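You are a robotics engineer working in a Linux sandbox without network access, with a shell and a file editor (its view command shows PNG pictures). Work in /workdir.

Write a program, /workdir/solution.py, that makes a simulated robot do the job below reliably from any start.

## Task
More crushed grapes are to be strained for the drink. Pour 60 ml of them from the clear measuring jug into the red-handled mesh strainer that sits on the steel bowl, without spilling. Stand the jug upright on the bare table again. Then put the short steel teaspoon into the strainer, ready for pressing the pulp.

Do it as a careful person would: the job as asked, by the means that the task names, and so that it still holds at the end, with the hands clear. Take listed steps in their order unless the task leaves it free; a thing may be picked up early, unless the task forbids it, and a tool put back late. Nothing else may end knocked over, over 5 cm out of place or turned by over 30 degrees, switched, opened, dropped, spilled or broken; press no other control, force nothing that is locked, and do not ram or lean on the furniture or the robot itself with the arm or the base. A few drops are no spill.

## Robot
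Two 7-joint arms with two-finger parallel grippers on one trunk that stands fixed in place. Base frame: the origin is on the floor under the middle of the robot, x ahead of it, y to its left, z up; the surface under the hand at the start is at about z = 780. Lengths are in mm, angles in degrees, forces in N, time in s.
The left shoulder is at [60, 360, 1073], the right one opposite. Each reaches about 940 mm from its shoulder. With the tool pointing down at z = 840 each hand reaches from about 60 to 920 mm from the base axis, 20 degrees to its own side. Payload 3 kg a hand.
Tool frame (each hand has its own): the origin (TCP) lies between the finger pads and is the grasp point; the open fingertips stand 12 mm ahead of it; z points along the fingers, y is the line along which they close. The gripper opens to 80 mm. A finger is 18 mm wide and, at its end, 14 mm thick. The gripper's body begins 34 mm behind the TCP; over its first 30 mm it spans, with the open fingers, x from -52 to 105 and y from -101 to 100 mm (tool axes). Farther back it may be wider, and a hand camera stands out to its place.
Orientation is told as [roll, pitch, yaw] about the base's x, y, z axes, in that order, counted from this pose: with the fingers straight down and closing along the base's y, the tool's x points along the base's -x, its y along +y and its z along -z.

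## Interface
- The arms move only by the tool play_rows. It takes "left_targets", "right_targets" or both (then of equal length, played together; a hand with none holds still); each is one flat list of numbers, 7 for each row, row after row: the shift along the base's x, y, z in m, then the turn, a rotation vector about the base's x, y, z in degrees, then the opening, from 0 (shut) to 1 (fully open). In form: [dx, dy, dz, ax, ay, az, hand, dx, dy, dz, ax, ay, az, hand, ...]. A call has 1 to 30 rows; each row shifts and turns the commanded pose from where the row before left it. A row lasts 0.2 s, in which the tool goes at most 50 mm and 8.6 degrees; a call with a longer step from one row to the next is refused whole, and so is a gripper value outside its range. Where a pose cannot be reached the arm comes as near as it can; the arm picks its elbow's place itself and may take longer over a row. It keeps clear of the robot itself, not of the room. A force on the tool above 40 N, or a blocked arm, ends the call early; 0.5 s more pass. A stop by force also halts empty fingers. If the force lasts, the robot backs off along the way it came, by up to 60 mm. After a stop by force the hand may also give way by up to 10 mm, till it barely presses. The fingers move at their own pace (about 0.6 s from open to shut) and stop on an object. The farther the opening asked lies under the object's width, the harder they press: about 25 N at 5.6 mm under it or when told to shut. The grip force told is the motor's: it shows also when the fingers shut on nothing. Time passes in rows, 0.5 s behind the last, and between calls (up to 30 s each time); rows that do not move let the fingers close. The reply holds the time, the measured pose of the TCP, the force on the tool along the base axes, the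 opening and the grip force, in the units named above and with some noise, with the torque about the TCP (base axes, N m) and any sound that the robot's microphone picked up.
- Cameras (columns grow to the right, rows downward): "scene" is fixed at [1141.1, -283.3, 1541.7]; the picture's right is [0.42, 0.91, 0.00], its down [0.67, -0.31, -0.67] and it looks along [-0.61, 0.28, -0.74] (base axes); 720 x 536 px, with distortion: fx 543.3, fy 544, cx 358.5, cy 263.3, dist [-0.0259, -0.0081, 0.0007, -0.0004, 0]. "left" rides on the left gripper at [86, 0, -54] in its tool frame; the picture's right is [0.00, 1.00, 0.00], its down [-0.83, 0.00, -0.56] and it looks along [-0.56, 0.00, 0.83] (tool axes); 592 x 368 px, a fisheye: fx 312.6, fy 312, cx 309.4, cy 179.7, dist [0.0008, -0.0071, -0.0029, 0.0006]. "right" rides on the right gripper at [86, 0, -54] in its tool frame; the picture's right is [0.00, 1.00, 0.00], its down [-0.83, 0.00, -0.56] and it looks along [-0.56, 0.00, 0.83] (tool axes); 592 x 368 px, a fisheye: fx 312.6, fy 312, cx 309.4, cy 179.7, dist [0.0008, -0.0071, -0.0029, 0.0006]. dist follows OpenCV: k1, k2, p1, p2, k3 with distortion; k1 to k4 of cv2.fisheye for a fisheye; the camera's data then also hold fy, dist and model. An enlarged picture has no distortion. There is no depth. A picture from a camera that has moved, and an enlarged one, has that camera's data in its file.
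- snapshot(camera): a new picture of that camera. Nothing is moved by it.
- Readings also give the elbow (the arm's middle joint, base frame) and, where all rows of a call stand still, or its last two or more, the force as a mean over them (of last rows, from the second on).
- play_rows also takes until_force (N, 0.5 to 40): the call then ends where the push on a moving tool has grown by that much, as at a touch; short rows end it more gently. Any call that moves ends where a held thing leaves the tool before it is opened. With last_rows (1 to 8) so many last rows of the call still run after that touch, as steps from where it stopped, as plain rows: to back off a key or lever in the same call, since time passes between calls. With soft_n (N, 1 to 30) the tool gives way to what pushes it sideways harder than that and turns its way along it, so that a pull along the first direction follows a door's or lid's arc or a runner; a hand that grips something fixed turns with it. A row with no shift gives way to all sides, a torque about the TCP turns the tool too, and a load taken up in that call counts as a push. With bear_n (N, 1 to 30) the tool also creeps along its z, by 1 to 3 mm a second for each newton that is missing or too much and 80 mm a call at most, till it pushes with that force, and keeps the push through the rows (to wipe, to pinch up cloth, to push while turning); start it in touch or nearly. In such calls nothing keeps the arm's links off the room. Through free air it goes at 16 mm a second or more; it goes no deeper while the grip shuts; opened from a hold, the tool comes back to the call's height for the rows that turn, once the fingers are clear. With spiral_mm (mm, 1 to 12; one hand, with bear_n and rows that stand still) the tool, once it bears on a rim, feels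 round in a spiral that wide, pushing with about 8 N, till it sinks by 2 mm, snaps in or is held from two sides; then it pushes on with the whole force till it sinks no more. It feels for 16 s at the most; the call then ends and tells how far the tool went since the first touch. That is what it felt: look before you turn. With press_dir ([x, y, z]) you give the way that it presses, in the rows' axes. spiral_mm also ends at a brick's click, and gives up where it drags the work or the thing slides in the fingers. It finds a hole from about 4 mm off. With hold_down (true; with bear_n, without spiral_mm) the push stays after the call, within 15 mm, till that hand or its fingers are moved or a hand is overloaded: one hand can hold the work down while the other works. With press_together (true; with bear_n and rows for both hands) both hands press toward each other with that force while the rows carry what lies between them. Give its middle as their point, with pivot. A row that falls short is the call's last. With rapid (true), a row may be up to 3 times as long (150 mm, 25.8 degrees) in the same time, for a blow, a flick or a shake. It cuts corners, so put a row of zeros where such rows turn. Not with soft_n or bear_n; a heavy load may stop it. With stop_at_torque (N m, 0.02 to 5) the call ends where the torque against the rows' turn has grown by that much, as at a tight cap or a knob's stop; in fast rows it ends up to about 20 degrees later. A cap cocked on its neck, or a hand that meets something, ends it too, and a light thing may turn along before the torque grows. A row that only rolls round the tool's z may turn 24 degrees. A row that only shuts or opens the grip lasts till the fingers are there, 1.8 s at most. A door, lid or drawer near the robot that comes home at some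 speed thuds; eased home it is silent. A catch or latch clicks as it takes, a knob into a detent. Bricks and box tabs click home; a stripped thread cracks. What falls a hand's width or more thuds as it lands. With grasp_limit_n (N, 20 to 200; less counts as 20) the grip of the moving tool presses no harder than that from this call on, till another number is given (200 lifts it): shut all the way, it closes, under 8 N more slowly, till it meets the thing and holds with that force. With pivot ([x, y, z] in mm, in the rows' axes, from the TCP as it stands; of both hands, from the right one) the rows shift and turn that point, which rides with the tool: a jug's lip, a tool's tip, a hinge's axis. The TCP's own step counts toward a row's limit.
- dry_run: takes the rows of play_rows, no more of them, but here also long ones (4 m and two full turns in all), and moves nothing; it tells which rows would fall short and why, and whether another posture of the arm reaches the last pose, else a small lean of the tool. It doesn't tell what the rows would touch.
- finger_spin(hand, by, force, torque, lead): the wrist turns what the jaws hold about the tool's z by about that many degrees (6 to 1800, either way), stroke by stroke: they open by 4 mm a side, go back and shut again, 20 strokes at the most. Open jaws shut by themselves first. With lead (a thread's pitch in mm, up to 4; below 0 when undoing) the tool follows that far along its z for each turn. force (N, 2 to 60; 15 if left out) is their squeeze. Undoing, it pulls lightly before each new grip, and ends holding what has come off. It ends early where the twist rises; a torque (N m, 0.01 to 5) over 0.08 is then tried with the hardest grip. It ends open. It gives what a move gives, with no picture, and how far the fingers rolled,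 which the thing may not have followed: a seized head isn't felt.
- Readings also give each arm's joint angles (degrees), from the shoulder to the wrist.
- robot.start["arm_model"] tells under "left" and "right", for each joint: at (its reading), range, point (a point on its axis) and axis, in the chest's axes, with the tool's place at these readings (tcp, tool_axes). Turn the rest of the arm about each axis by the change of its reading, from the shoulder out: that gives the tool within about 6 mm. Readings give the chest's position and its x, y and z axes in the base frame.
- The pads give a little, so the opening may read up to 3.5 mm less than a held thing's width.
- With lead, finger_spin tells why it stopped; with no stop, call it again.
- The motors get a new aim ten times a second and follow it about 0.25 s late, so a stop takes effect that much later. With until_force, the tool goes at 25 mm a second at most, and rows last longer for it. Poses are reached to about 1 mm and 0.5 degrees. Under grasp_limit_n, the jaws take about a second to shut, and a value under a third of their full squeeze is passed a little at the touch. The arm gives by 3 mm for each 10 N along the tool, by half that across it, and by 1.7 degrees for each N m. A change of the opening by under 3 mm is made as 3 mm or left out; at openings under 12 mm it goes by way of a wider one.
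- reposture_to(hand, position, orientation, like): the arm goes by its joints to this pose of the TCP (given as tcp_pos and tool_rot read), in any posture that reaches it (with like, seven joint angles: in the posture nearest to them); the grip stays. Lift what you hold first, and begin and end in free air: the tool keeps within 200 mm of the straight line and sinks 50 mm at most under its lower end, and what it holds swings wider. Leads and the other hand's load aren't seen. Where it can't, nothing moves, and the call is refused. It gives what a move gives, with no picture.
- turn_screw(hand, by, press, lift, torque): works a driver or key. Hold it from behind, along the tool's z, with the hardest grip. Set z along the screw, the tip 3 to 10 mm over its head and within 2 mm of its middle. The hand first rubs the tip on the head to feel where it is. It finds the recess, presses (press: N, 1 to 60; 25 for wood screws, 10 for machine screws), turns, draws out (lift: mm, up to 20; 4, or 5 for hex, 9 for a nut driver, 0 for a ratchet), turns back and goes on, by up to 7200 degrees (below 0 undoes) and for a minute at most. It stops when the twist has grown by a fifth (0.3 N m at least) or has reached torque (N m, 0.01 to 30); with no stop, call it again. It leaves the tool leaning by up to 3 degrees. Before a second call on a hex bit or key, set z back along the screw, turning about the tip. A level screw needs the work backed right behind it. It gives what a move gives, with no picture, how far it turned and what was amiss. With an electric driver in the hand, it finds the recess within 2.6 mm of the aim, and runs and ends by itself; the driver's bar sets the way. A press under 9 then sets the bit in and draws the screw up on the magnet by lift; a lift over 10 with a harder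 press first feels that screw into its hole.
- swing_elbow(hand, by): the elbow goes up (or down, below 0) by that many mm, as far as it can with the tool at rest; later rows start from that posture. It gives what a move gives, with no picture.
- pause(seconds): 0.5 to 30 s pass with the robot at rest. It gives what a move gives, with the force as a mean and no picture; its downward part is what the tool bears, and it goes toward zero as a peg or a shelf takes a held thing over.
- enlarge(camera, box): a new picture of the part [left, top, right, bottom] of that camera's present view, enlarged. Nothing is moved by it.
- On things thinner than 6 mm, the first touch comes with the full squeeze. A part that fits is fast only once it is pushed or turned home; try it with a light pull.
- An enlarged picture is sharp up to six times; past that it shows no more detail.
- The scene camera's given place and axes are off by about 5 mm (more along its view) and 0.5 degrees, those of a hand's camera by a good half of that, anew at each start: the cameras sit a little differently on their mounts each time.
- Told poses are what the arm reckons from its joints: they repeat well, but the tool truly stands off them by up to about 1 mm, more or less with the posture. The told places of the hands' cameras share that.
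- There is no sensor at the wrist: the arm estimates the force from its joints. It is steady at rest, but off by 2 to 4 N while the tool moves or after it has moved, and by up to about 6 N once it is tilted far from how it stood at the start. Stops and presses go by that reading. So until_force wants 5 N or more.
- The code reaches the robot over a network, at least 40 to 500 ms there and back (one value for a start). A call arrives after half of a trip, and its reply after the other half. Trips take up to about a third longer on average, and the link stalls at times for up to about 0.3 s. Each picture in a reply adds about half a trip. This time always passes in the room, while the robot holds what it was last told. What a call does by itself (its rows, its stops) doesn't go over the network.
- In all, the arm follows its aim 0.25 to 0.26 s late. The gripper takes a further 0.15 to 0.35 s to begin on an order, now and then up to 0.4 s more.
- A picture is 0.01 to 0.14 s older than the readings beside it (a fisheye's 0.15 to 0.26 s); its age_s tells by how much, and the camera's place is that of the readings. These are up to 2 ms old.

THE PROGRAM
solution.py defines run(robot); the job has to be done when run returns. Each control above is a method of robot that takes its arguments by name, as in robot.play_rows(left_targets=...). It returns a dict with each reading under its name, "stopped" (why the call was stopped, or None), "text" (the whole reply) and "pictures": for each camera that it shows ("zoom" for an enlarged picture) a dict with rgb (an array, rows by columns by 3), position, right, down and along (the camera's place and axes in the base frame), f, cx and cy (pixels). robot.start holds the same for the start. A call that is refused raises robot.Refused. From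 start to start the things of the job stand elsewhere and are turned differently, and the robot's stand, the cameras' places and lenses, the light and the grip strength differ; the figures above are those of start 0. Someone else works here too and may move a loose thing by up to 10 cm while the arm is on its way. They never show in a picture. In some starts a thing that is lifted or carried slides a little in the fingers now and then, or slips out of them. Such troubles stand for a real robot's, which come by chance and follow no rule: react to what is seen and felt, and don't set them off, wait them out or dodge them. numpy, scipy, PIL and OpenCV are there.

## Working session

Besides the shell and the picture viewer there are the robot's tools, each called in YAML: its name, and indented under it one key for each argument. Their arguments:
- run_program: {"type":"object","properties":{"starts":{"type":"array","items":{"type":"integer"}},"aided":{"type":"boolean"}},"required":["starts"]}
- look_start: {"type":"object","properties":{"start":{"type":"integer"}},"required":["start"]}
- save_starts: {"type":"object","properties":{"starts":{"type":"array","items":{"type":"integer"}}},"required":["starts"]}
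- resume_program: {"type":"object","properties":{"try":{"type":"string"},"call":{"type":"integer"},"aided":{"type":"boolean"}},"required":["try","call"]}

Start 0 reads:
time: 0.0
left_tcp_pos: [569.4, 266.2, 1112.2]
left_tool_rot: [-0.1, 0.0, 0.0]
left_ft_force: [0.0, 0.0, 0.0]
left_ft_torque: [0.0, 0.0, 0.0]
left_gripper_width: 80.0
left_gripper_force: 0.1
left_joint angles: [6.1, -6.7, 4.1, 120.2, 0.6, 66.5, 10.0]
left_elbow: [103.9, 349.1, 1396.0]
right_tcp_pos: [510.2, -214.8, 1185.9]
right_tool_rot: [0.0, 0.0, 0.0]
right_ft_force: [0.0, 0.0, 0.0]
right_ft_torque: [0.0, 0.0, 0.0]
right_gripper_width: 80.0
right_gripper_force: 0.0
right_joint angles: [6.4, -16.2, 10.0, 119.0, 2.9, 77.0, 15.4]
right_elbow: [47.9, -347.1, 1399.2]
chest position: [-0.1, 0.0, 1073.0]
chest axes: [[1.0, 0.0, 0.0], [0.0, 1.0, 0.0], [0.0, 0.0, 1.0]]
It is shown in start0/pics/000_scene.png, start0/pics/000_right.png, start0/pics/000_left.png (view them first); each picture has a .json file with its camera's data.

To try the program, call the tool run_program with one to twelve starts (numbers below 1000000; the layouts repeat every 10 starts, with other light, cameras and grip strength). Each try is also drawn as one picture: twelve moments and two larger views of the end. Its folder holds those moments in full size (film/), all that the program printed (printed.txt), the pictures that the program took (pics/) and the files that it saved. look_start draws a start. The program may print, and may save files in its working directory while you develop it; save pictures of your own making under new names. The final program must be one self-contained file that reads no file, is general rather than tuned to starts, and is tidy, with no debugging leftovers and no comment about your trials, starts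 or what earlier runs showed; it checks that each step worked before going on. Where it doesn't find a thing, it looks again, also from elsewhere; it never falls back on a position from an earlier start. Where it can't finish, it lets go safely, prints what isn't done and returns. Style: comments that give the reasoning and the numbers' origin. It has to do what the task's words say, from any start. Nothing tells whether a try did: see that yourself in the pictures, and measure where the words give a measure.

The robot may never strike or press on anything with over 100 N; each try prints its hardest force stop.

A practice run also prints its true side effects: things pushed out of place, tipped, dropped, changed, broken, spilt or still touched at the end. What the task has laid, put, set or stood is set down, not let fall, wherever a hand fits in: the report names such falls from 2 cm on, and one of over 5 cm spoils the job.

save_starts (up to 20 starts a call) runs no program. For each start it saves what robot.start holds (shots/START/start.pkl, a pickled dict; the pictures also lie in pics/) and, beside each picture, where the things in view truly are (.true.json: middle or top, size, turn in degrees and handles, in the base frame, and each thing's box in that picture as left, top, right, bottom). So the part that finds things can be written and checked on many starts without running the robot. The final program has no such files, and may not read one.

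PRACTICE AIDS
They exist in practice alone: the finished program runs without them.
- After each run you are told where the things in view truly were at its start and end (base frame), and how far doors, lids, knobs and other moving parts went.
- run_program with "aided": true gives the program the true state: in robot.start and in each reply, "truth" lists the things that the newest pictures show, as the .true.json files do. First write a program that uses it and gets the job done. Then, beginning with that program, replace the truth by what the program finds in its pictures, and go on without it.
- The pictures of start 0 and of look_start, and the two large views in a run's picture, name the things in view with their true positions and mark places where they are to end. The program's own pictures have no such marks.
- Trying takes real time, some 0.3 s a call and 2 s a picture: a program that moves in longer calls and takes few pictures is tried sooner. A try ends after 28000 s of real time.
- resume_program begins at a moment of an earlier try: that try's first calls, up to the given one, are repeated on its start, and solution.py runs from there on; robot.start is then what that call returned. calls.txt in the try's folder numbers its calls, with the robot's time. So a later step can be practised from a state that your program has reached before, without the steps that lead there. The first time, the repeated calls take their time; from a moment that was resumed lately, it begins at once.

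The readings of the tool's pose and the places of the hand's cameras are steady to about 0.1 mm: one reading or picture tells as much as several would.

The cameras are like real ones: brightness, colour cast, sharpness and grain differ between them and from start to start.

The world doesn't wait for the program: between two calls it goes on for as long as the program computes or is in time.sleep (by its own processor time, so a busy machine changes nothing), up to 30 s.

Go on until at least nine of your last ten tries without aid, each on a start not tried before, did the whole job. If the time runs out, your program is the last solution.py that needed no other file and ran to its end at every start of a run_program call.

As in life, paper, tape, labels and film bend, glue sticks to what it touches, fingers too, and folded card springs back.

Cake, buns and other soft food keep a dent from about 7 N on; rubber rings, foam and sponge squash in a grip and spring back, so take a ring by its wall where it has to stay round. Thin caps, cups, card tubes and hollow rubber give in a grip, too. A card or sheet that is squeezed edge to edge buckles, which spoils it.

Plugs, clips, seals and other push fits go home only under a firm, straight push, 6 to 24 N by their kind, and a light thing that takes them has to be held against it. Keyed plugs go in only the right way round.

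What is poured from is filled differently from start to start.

```bash
cd /workdir && ls -laR . | head -50 && cat start0/pics/*.json && nproc && python3 -c "import cv2, scipy, numpy; print(cv2.__version__, scipy.__version__, numpy.__version__)"; pip list 2>/dev/null
```

```text
.:
total 16
drwxr-xr-x  4 agent agent 4096 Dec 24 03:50 .
drwxr-xr-x 22 root  root  4096 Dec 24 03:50 ..
drwxr-xr-x  2 agent agent 4096 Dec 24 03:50 pics
drwxr-xr-x  3 agent agent 4096 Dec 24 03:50 start0

./pics:
total 8
drwxr-xr-x 2 agent agent 4096 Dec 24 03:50 .
drwxr-xr-x 4 agent agent 4096 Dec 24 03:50 ..

./start0:
total 12
drwxr-xr-x 3 agent agent 4096 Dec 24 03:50 .
drwxr-xr-x 4 agent agent 4096 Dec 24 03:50 ..
drwxr-xr-x 2 agent agent 4096 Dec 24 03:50 pics

./start0/pics:
total 1228
drwxr-xr-x 2 agent agent   4096 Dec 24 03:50 .
drwxr-xr-x 3 agent agent   4096 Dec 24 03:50 ..
-rw-r--r-- 1 agent agent    270 Jan  1  1970 000_left.json
-rw-r--r-- 1 agent agent 313288 Jan  1  1970 000_left.png
-rw-r--r-- 1 agent agent    271 Jan  1  1970 000_right.json
-rw-r--r-- 1 agent agent 286785 Jan  1  1970 000_right.png
-rw-r--r-- 1 agent agent    274 Jan  1  1970 000_scene.json
-rw-r--r-- 1 agent agent 627248 Jan  1  1970 000_scene.png
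{"position": [482.9, 266.1, 1167.0], "right": [-0.0019, 1.0, 0.0009], "down": [0.8267, 0.0011, 0.5627], "along": [0.5627, 0.0018, -0.8267], "f": 312.6, "cx": 309.4, "cy": 179.7, "fy": 312.0, "dist": [0.0008, -0.0071, -0.0029, 0.0006], "model": "fisheye", "age_s": 0.174}{"position": [425.0, -215.1, 1240.6], "right": [-0.0009, 1.0, 0.002], "down": [0.8265, -0.0004, 0.5629], "along": [0.5629, 0.0022, -0.8265], "f": 312.6, "cx": 309.4, "cy": 179.7, "fy": 312.0, "dist": [0.0008, -0.0071, -0.0029, 0.0006], "model": "fisheye", "age_s": 0.208}{"position": [1141.1, -283.3, 1541.7], "right": [0.4181, 0.9084, 0.0], "down": [0.6735, -0.31, -0.671], "along": [-0.6096, 0.2806, -0.7414], "f": 543.3, "cx": 358.5, "cy": 263.3, "fy": 544.0, "dist": [-0.0259, -0.0081, 0.0007, -0.0004, 0], "model": "radial", "age_s": 0.051}2
4.12.0 1.16.1 2.3.5
```

View /workdir/start0/pics/000_scene.png

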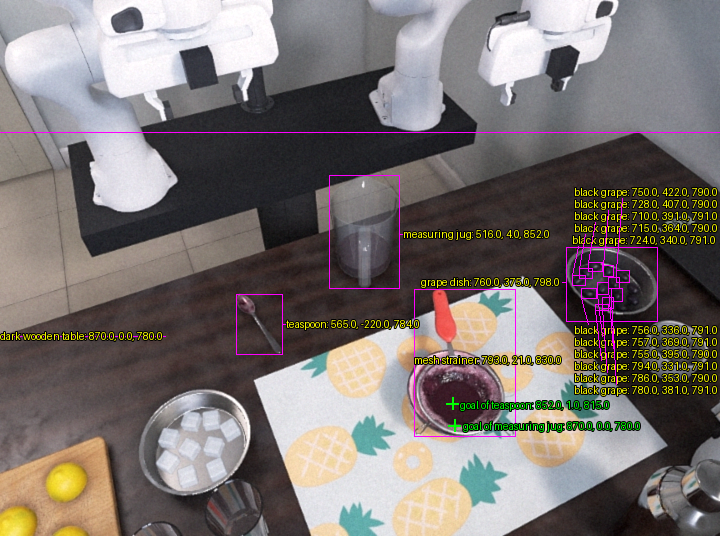

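View /workdir/start0/pics/000_right.png

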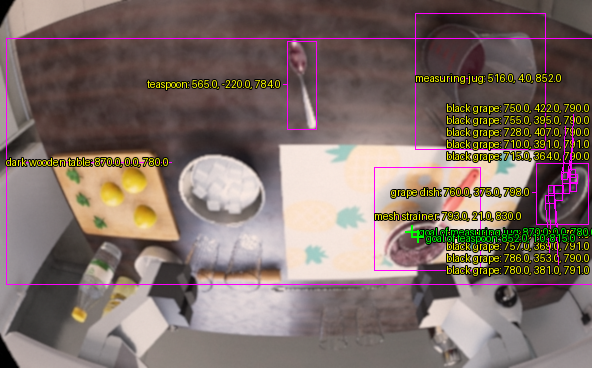

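View /workdir/start0/pics/000_left.png

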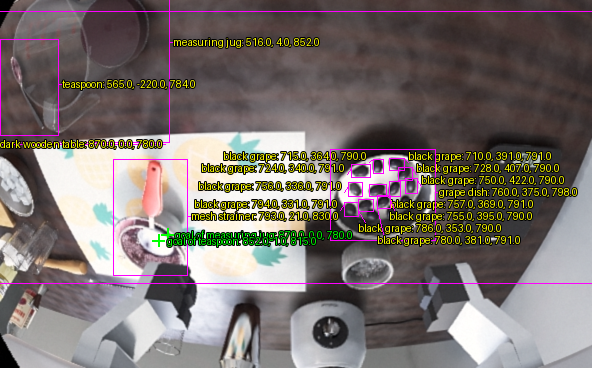

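save_starts:
  starts: [0,1,2,3,4,5,6,7,8,9,10,11,12,13,14,15,16,17,18,19]

```text
shots/0: start.pkl, pics/000_scene.true.json, pics/000_right.true.json, pics/000_left.true.json
shots/1: start.pkl, pics/000_scene.true.json, pics/000_right.true.json, pics/000_left.true.json
shots/2: start.pkl, pics/000_scene.true.json, pics/000_right.true.json, pics/000_left.true.json
shots/3: start.pkl, pics/000_scene.true.json, pics/000_right.true.json, pics/000_left.true.json
shots/4: start.pkl, pics/000_scene.true.json, pics/000_right.true.json, pics/000_left.true.json
shots/5: start.pkl, pics/000_scene.true.json, pics/000_right.true.json, pics/000_left.true.json
shots/6: start.pkl, pics/000_scene.true.json, pics/000_right.true.json, pics/000_left.true.json
shots/7: start.pkl, pics/000_scene.true.json, pics/000_right.true.json, pics/000_left.true.json
shots/8: start.pkl, pics/000_scene.true.json, pics/000_right.true.json, pics/000_left.true.json
shots/9: start.pkl, pics/000_scene.true.json, pics/000_right.true.json, pics/000_left.true.json
shots/10: start.pkl, pics/000_scene.true.json, pics/000_right.true.json, pics/000_left.true.json
shots/11: start.pkl, pics/000_scene.true.json, pics/000_right.true.json, pics/000_left.true.json
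shots/12: start.pkl, pics/000_scene.true.json, pics/000_right.true.json, pics/000_left.true.json
shots/13: start.pkl, pics/000_scene.true.json, pics/000_right.true.json, pics/000_left.true.json
shots/14: start.pkl, pics/000_scene.true.json, pics/000_right.true.json, pics/000_left.true.json
shots/15: start.pkl, pics/000_scene.true.json, pics/000_right.true.json, pics/000_left.true.json
shots/16: start.pkl, pics/000_scene.true.json, pics/000_right.true.json, pics/000_left.true.json
shots/17: start.pkl, pics/000_scene.true.json, pics/000_right.true.json, pics/000_left.true.json
shots/18: start.pkl, pics/000_scene.true.json, pics/000_right.true.json, pics/000_left.true.json
shots/19: start.pkl, pics/000_scene.true.json, pics/000_right.true.json, pics/000_left.true.json
```

```bash
cd /workdir && ls shots/0 shots/0/pics; cat shots/0/pics/000_scene.true.json; echo; python3 -c "
import pickle
d=pickle.load(open('shots/0/start.pkl','rb'))
for k,v in d.items():
    if k=='pictures':
        for c,p in v.items():
            print(c,{a:(b if a!='rgb' else b.shape) for a,b in p.items()})
    else: print(k,':',v)
"
```

```text
shots/0:
pics
start.pkl

shots/0/pics:
000_left.json
000_left.png
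000_left.true.json
000_right.json
000_right.png
000_right.true.json
000_scene.json
000_scene.png
000_scene.true.json
{"time_s": 0.0, "things": [{"name": "measuring jug", "centre": [516.0, 4.0, 852.0], "size": [173.0, 120.0, 145.0], "yaw": -24.0, "tilt": 0, "foot_top_z": [780.0, 925.0], "handles": [[590.0, -29.0, 860.0]], "box": [329, 175, 399, 288]}, {"name": "mesh strainer", "centre": [793.0, 21.0, 830.0], "size": [134.0, 258.0, 40.0], "yaw": -112.0, "tilt": 0, "foot_top_z": [809.0, 851.0], "handles": [[724.0, 49.0, 845.0]], "box": [414, 289, 515, 436]}, {"name": "dark wooden table", "top": [870.0, 0.0, 780.0], "size": [1560.0, 900.0], "yaw": -90.0, "box": [-11, 132, 727, 539]}, {"name": "teaspoon", "centre": [565.0, -220.0, 784.0], "size": [146.0, 25.0, 14.0], "yaw": 12.0, "tilt": 2, "foot_top_z": [774.0, 794.0], "box": [236, 294, 282, 354]}, {"name": "black grape", "centre": [724.0, 340.0, 791.0], "size": [26.0, 18.0, 17.0], "yaw": -83.0, "tilt": 0, "foot_top_z": [782.0, 799.0], "box": [572, 275, 585, 285]}, {"name": "black grape", "centre": [715.0, 364.0, 790.0], "size": [23.0, 17.0, 16.0], "yaw": -174.0, "tilt": 0, "foot_top_z": [782.0, 798.0], "box": [579, 268, 592, 278]}, {"name": "black grape", "centre": [710.0, 391.0, 791.0], "size": [24.0, 19.0, 18.0], "yaw": 67.0, "tilt": 0, "foot_top_z": [782.0, 800.0], "box": [588, 262, 602, 271]}, {"name": "black grape", "centre": [756.0, 336.0, 791.0], "size": [25.0, 18.0, 17.0], "yaw": 39.0, "tilt": 0, "foot_top_z": [782.0, 799.0], "box": [581, 288, 596, 298]}, {"name": "black grape", "centre": [728.0, 407.0, 790.0], "size": [23.0, 16.0, 15.0], "yaw": 144.0, "tilt": 0, "foot_top_z": [782.0, 797.0], "box": [603, 265, 613, 276]}, {"name": "black grape", "centre": [757.0, 369.0, 791.0], "size": [27.0, 18.0, 17.0], "yaw": 119.0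, "tilt": 0, "foot_top_z": [782.0, 799.0], "box": [597, 282, 608, 294]}, {"name": "grape dish", "centre": [760.0, 375.0, 798.0], "size": [156.0, 154.0, 36.0], "yaw": -90.0, "tilt": 0, "foot_top_z": [780.0, 816.0], "box": [566, 247, 657, 321]}, {"name": "black grape", "centre": [755.0, 395.0, 790.0], "size": [25.0, 16.0, 16.0], "yaw": -19.0, "tilt": 0, "foot_top_z": [782.0, 798.0], "box": [608, 277, 619, 288]}, {"name": "black grape", "centre": [794.0, 331.0, 791.0], "size": [24.0, 18.0, 17.0], "yaw": -145.0, "tilt": 0, "foot_top_z": [782.0, 799.0], "box": [595, 304, 608, 310]}, {"name": "black grape", "centre": [786.0, 353.0, 790.0], "size": [24.0, 17.0, 17.0], "yaw": -62.0, "tilt": 0, "foot_top_z": [782.0, 799.0], "box": [602, 297, 613, 308]}, {"name": "black grape", "centre": [750.0, 422.0, 790.0], "size": [26.0, 16.0, 15.0], "yaw": 12.0, "tilt": 0, "foot_top_z": [782.0, 797.0], "box": [616, 270, 629, 282]}, {"name": "black grape", "centre": [780.0, 381.0, 791.0], "size": [23.0, 18.0, 17.0], "yaw": -44.0, "tilt": 0, "foot_top_z": [782.0, 799.0], "box": [611, 288, 622, 301]}]}
stopped : None
text : time: 0.0
left_tcp_pos: [569.4, 266.2, 1112.2]
left_tool_rot: [-0.1, 0.0, 0.0]
left_ft_force: [0.0, 0.0, 0.0]
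left_ft_torque: [0.0, 0.0, 0.0]
left_gripper_width: 80.0
left_gripper_force: 0.1
left_joint angles: [6.1, -6.7, 4.1, 120.2, 0.6, 66.5, 10.0]
left_elbow: [103.9, 349.1, 1396.0]
right_tcp_pos: [510.2, -214.8, 1185.9]
right_tool_rot: [0.0, 0.0, 0.0]
right_ft_force: [0.0, 0.0, 0.0]
right_ft_torque: [0.0, 0.0, 0.0]
right_gripper_width: 80.0
right_gripper_force: 0.0
right_joint angles: [6.4, -16.2, 10.0, 119.0, 2.9, 77.0, 15.4]
right_elbow: [47.9, -347.1, 1399.2]
chest position: [-0.1, 0.0, 1073.0]
chest axes: [[1.0, 0.0, 0.0], [0.0, 1.0, 0.0], [0.0, 0.0, 1.0]]
time : 0.0
left_tcp_pos : [569.4, 266.2, 1112.2]
left_tool_rot : [-0.1, 0.0, 0.0]
left_ft_force : [0.0, 0.0, 0.0]
left_ft_torque : [0.0, 0.0, 0.0]
left_gripper_width : 80.0
left_gripper_force : 0.1
left_joint angles : [6.1, -6.7, 4.1, 120.2, 0.6, 66.5, 10.0]
left_elbow : [103.9, 349.1, 1396.0]
right_tcp_pos : [510.2, -214.8, 1185.9]
right_tool_rot : [0.0, 0.0, 0.0]
right_ft_force : [0.0, 0.0, 0.0]
right_ft_torque : [0.0, 0.0, 0.0]
right_gripper_width : 80.0
right_gripper_force : 0.0
right_joint angles : [6.4, -16.2, 10.0, 119.0, 2.9, 77.0, 15.4]
right_elbow : [47.9, -347.1, 1399.2]
chest position : [-0.1, 0.0, 1073.0]
chest axes : [[1.0, 0.0, 0.0], [0.0, 1.0, 0.0], [0.0, 0.0, 1.0]]
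scene {'position': array([1141.1, -283.3, 1541.7]), 'right': array([0.4181, 0.9084, 0.    ]), 'down': array([ 0.6735, -0.31  , -0.671 ]), 'along': array([-0.6096,  0.2806, -0.7414]), 'f': 543.3, 'cx': 358.5, 'cy': 263.3, 'fy': 544.0, 'dist': array([-0.0259, -0.0081,  0.0007, -0.0004,  0.    ]), 'model': 'radial', 'age_s': 0.051, 'rgb': (536, 720, 3)}
right {'position': array([ 425. , -215.1, 1240.6]), 'right': array([-9.e-04,  1.e+00,  2.e-03]), 'down': array([ 8.265e-01, -4.000e-04,  5.629e-01]), 'along': array([ 0.5629,  0.0022, -0.8265]), 'f': 312.6, 'cx': 309.4, 'cy': 179.7, 'fy': 312.0, 'dist': array([ 0.0008, -0.0071, -0.0029,  0.0006]), 'model': 'fisheye', 'age_s': 0.208, 'rgb': (368, 592, 3)}
left {'position': array([ 482.9,  266.1, 1167. ]), 'right': array([-1.9e-03,  1.0e+00,  9.0e-04]), 'down': array([0.8267, 0.0011, 0.5627]), 'along': array([ 0.5627,  0.0018, -0.8267]), 'f': 312.6, 'cx': 309.4, 'cy': 179.7, 'fy': 312.0, 'dist': array([ 0.0008, -0.0071, -0.0029,  0.0006]), 'model': 'fisheye', 'age_s': 0.174, 'rgb': (368, 592, 3)}
arm_model : {'left': {'at': [6.11, -6.75, 4.13, 120.19, 0.6, 66.53, 10.0], 'range': [[-164.0, 164.0], [-99.0, 99.0], [-164.0, 164.0], [6.0, 174.0], [-164.0, 164.0], [-33.0, 179.0], [-209.0, 119.0]], 'point': [[60.0, 360.0, 0.0], [60.0, 360.0, 0.0], [23.1, 364.0, 313.8], [103.7, 349.3, 323.5], [482.8, 281.7, 246.3], [482.8, 281.7, 246.3], [569.5, 266.3, 139.3]], 'axis': [[0.0, 0.0, -1.0], [0.1065, 0.9943, 0.0], [0.1168, -0.0125, -0.9931], [0.1773, 0.9841, 0.0085], [-0.9034, 0.1594, 0.3981], [0.1732, 0.9849, -0.0011], [-0.0001, 0.0011, 1.0]], 'slides': [False, False, False, False, False, False, False], 'tcp': [569.5, 266.2, 39.3], 'tool_axes': [[-1.0, -0.0004, -0.0001], [-0.0004, 1.0, -0.0011], [0.0001, -0.0011, -1.0]]}, 'right': {'at':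 [6.44, -16.24, 10.02, 119.04, 2.89, 76.96, 15.45], 'range': [[-164.0, 164.0], [-99.0, 99.0], [-164.0, 164.0], [6.0, 174.0], [-164.0, 164.0], [-33.0, 179.0], [-209.0, 119.0]], 'point': [[60.0, -360.0, 0.0], [60.0, -360.0, 0.0], [-27.8, -369.9, 303.4], [48.1, -346.9, 326.1], [425.5, -238.5, 319.9], [425.5, -238.5, 319.9], [510.4, -215.1, 212.9]], 'axis': [[0.0, 0.0, 1.0], [-0.1121, 0.9937, 0.0], [-0.2779, -0.0313, 0.9601], [-0.2764, 0.9598, -0.0487], [0.9392, 0.2591, -0.2252], [-0.2658, 0.964, 0.0004], [0.0003, 0.0005, -1.0]], 'slides': [False, False, False, False, False, False, False], 'tcp': [510.4, -215.0, 112.9], 'tool_axes': [[-1.0, 0.0006, -0.0003], [0.0006, 1.0, 0.0005], [0.0003, 0.0005, -1.0]]}}
```

```bash
cd /workdir && python3 -c "
import pickle,cv2,numpy as np
for g in range(5):
    ims=[pickle.load(open(f'shots/{i}/start.pkl','rb'))['pictures']['scene']['rgb'] for i in range(g*4,g*4+4)]
    print([i.shape for i in ims])
    ims=[cv2.resize(i,(720,536)) for i in ims]
    m=np.vstack([np.hstack(ims[:2]),np.hstack(ims[2:])])
    cv2.imwrite(f'pics/m{g}.png',m[:,:,::-1])
"
```

```text
[(536, 720, 3), (536, 720, 3), (536, 720, 3), (536, 720, 3)]
[(536, 720, 3), (536, 720, 3), (536, 720, 3), (536, 720, 3)]
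[(536, 720, 3), (536, 720, 3), (536, 720, 3), (536, 720, 3)]
[(536, 720, 3), (536, 720, 3), (536, 720, 3), (536, 720, 3)]
[(536, 720, 3), (536, 720, 3), (536, 720, 3), (536, 720, 3)]
```

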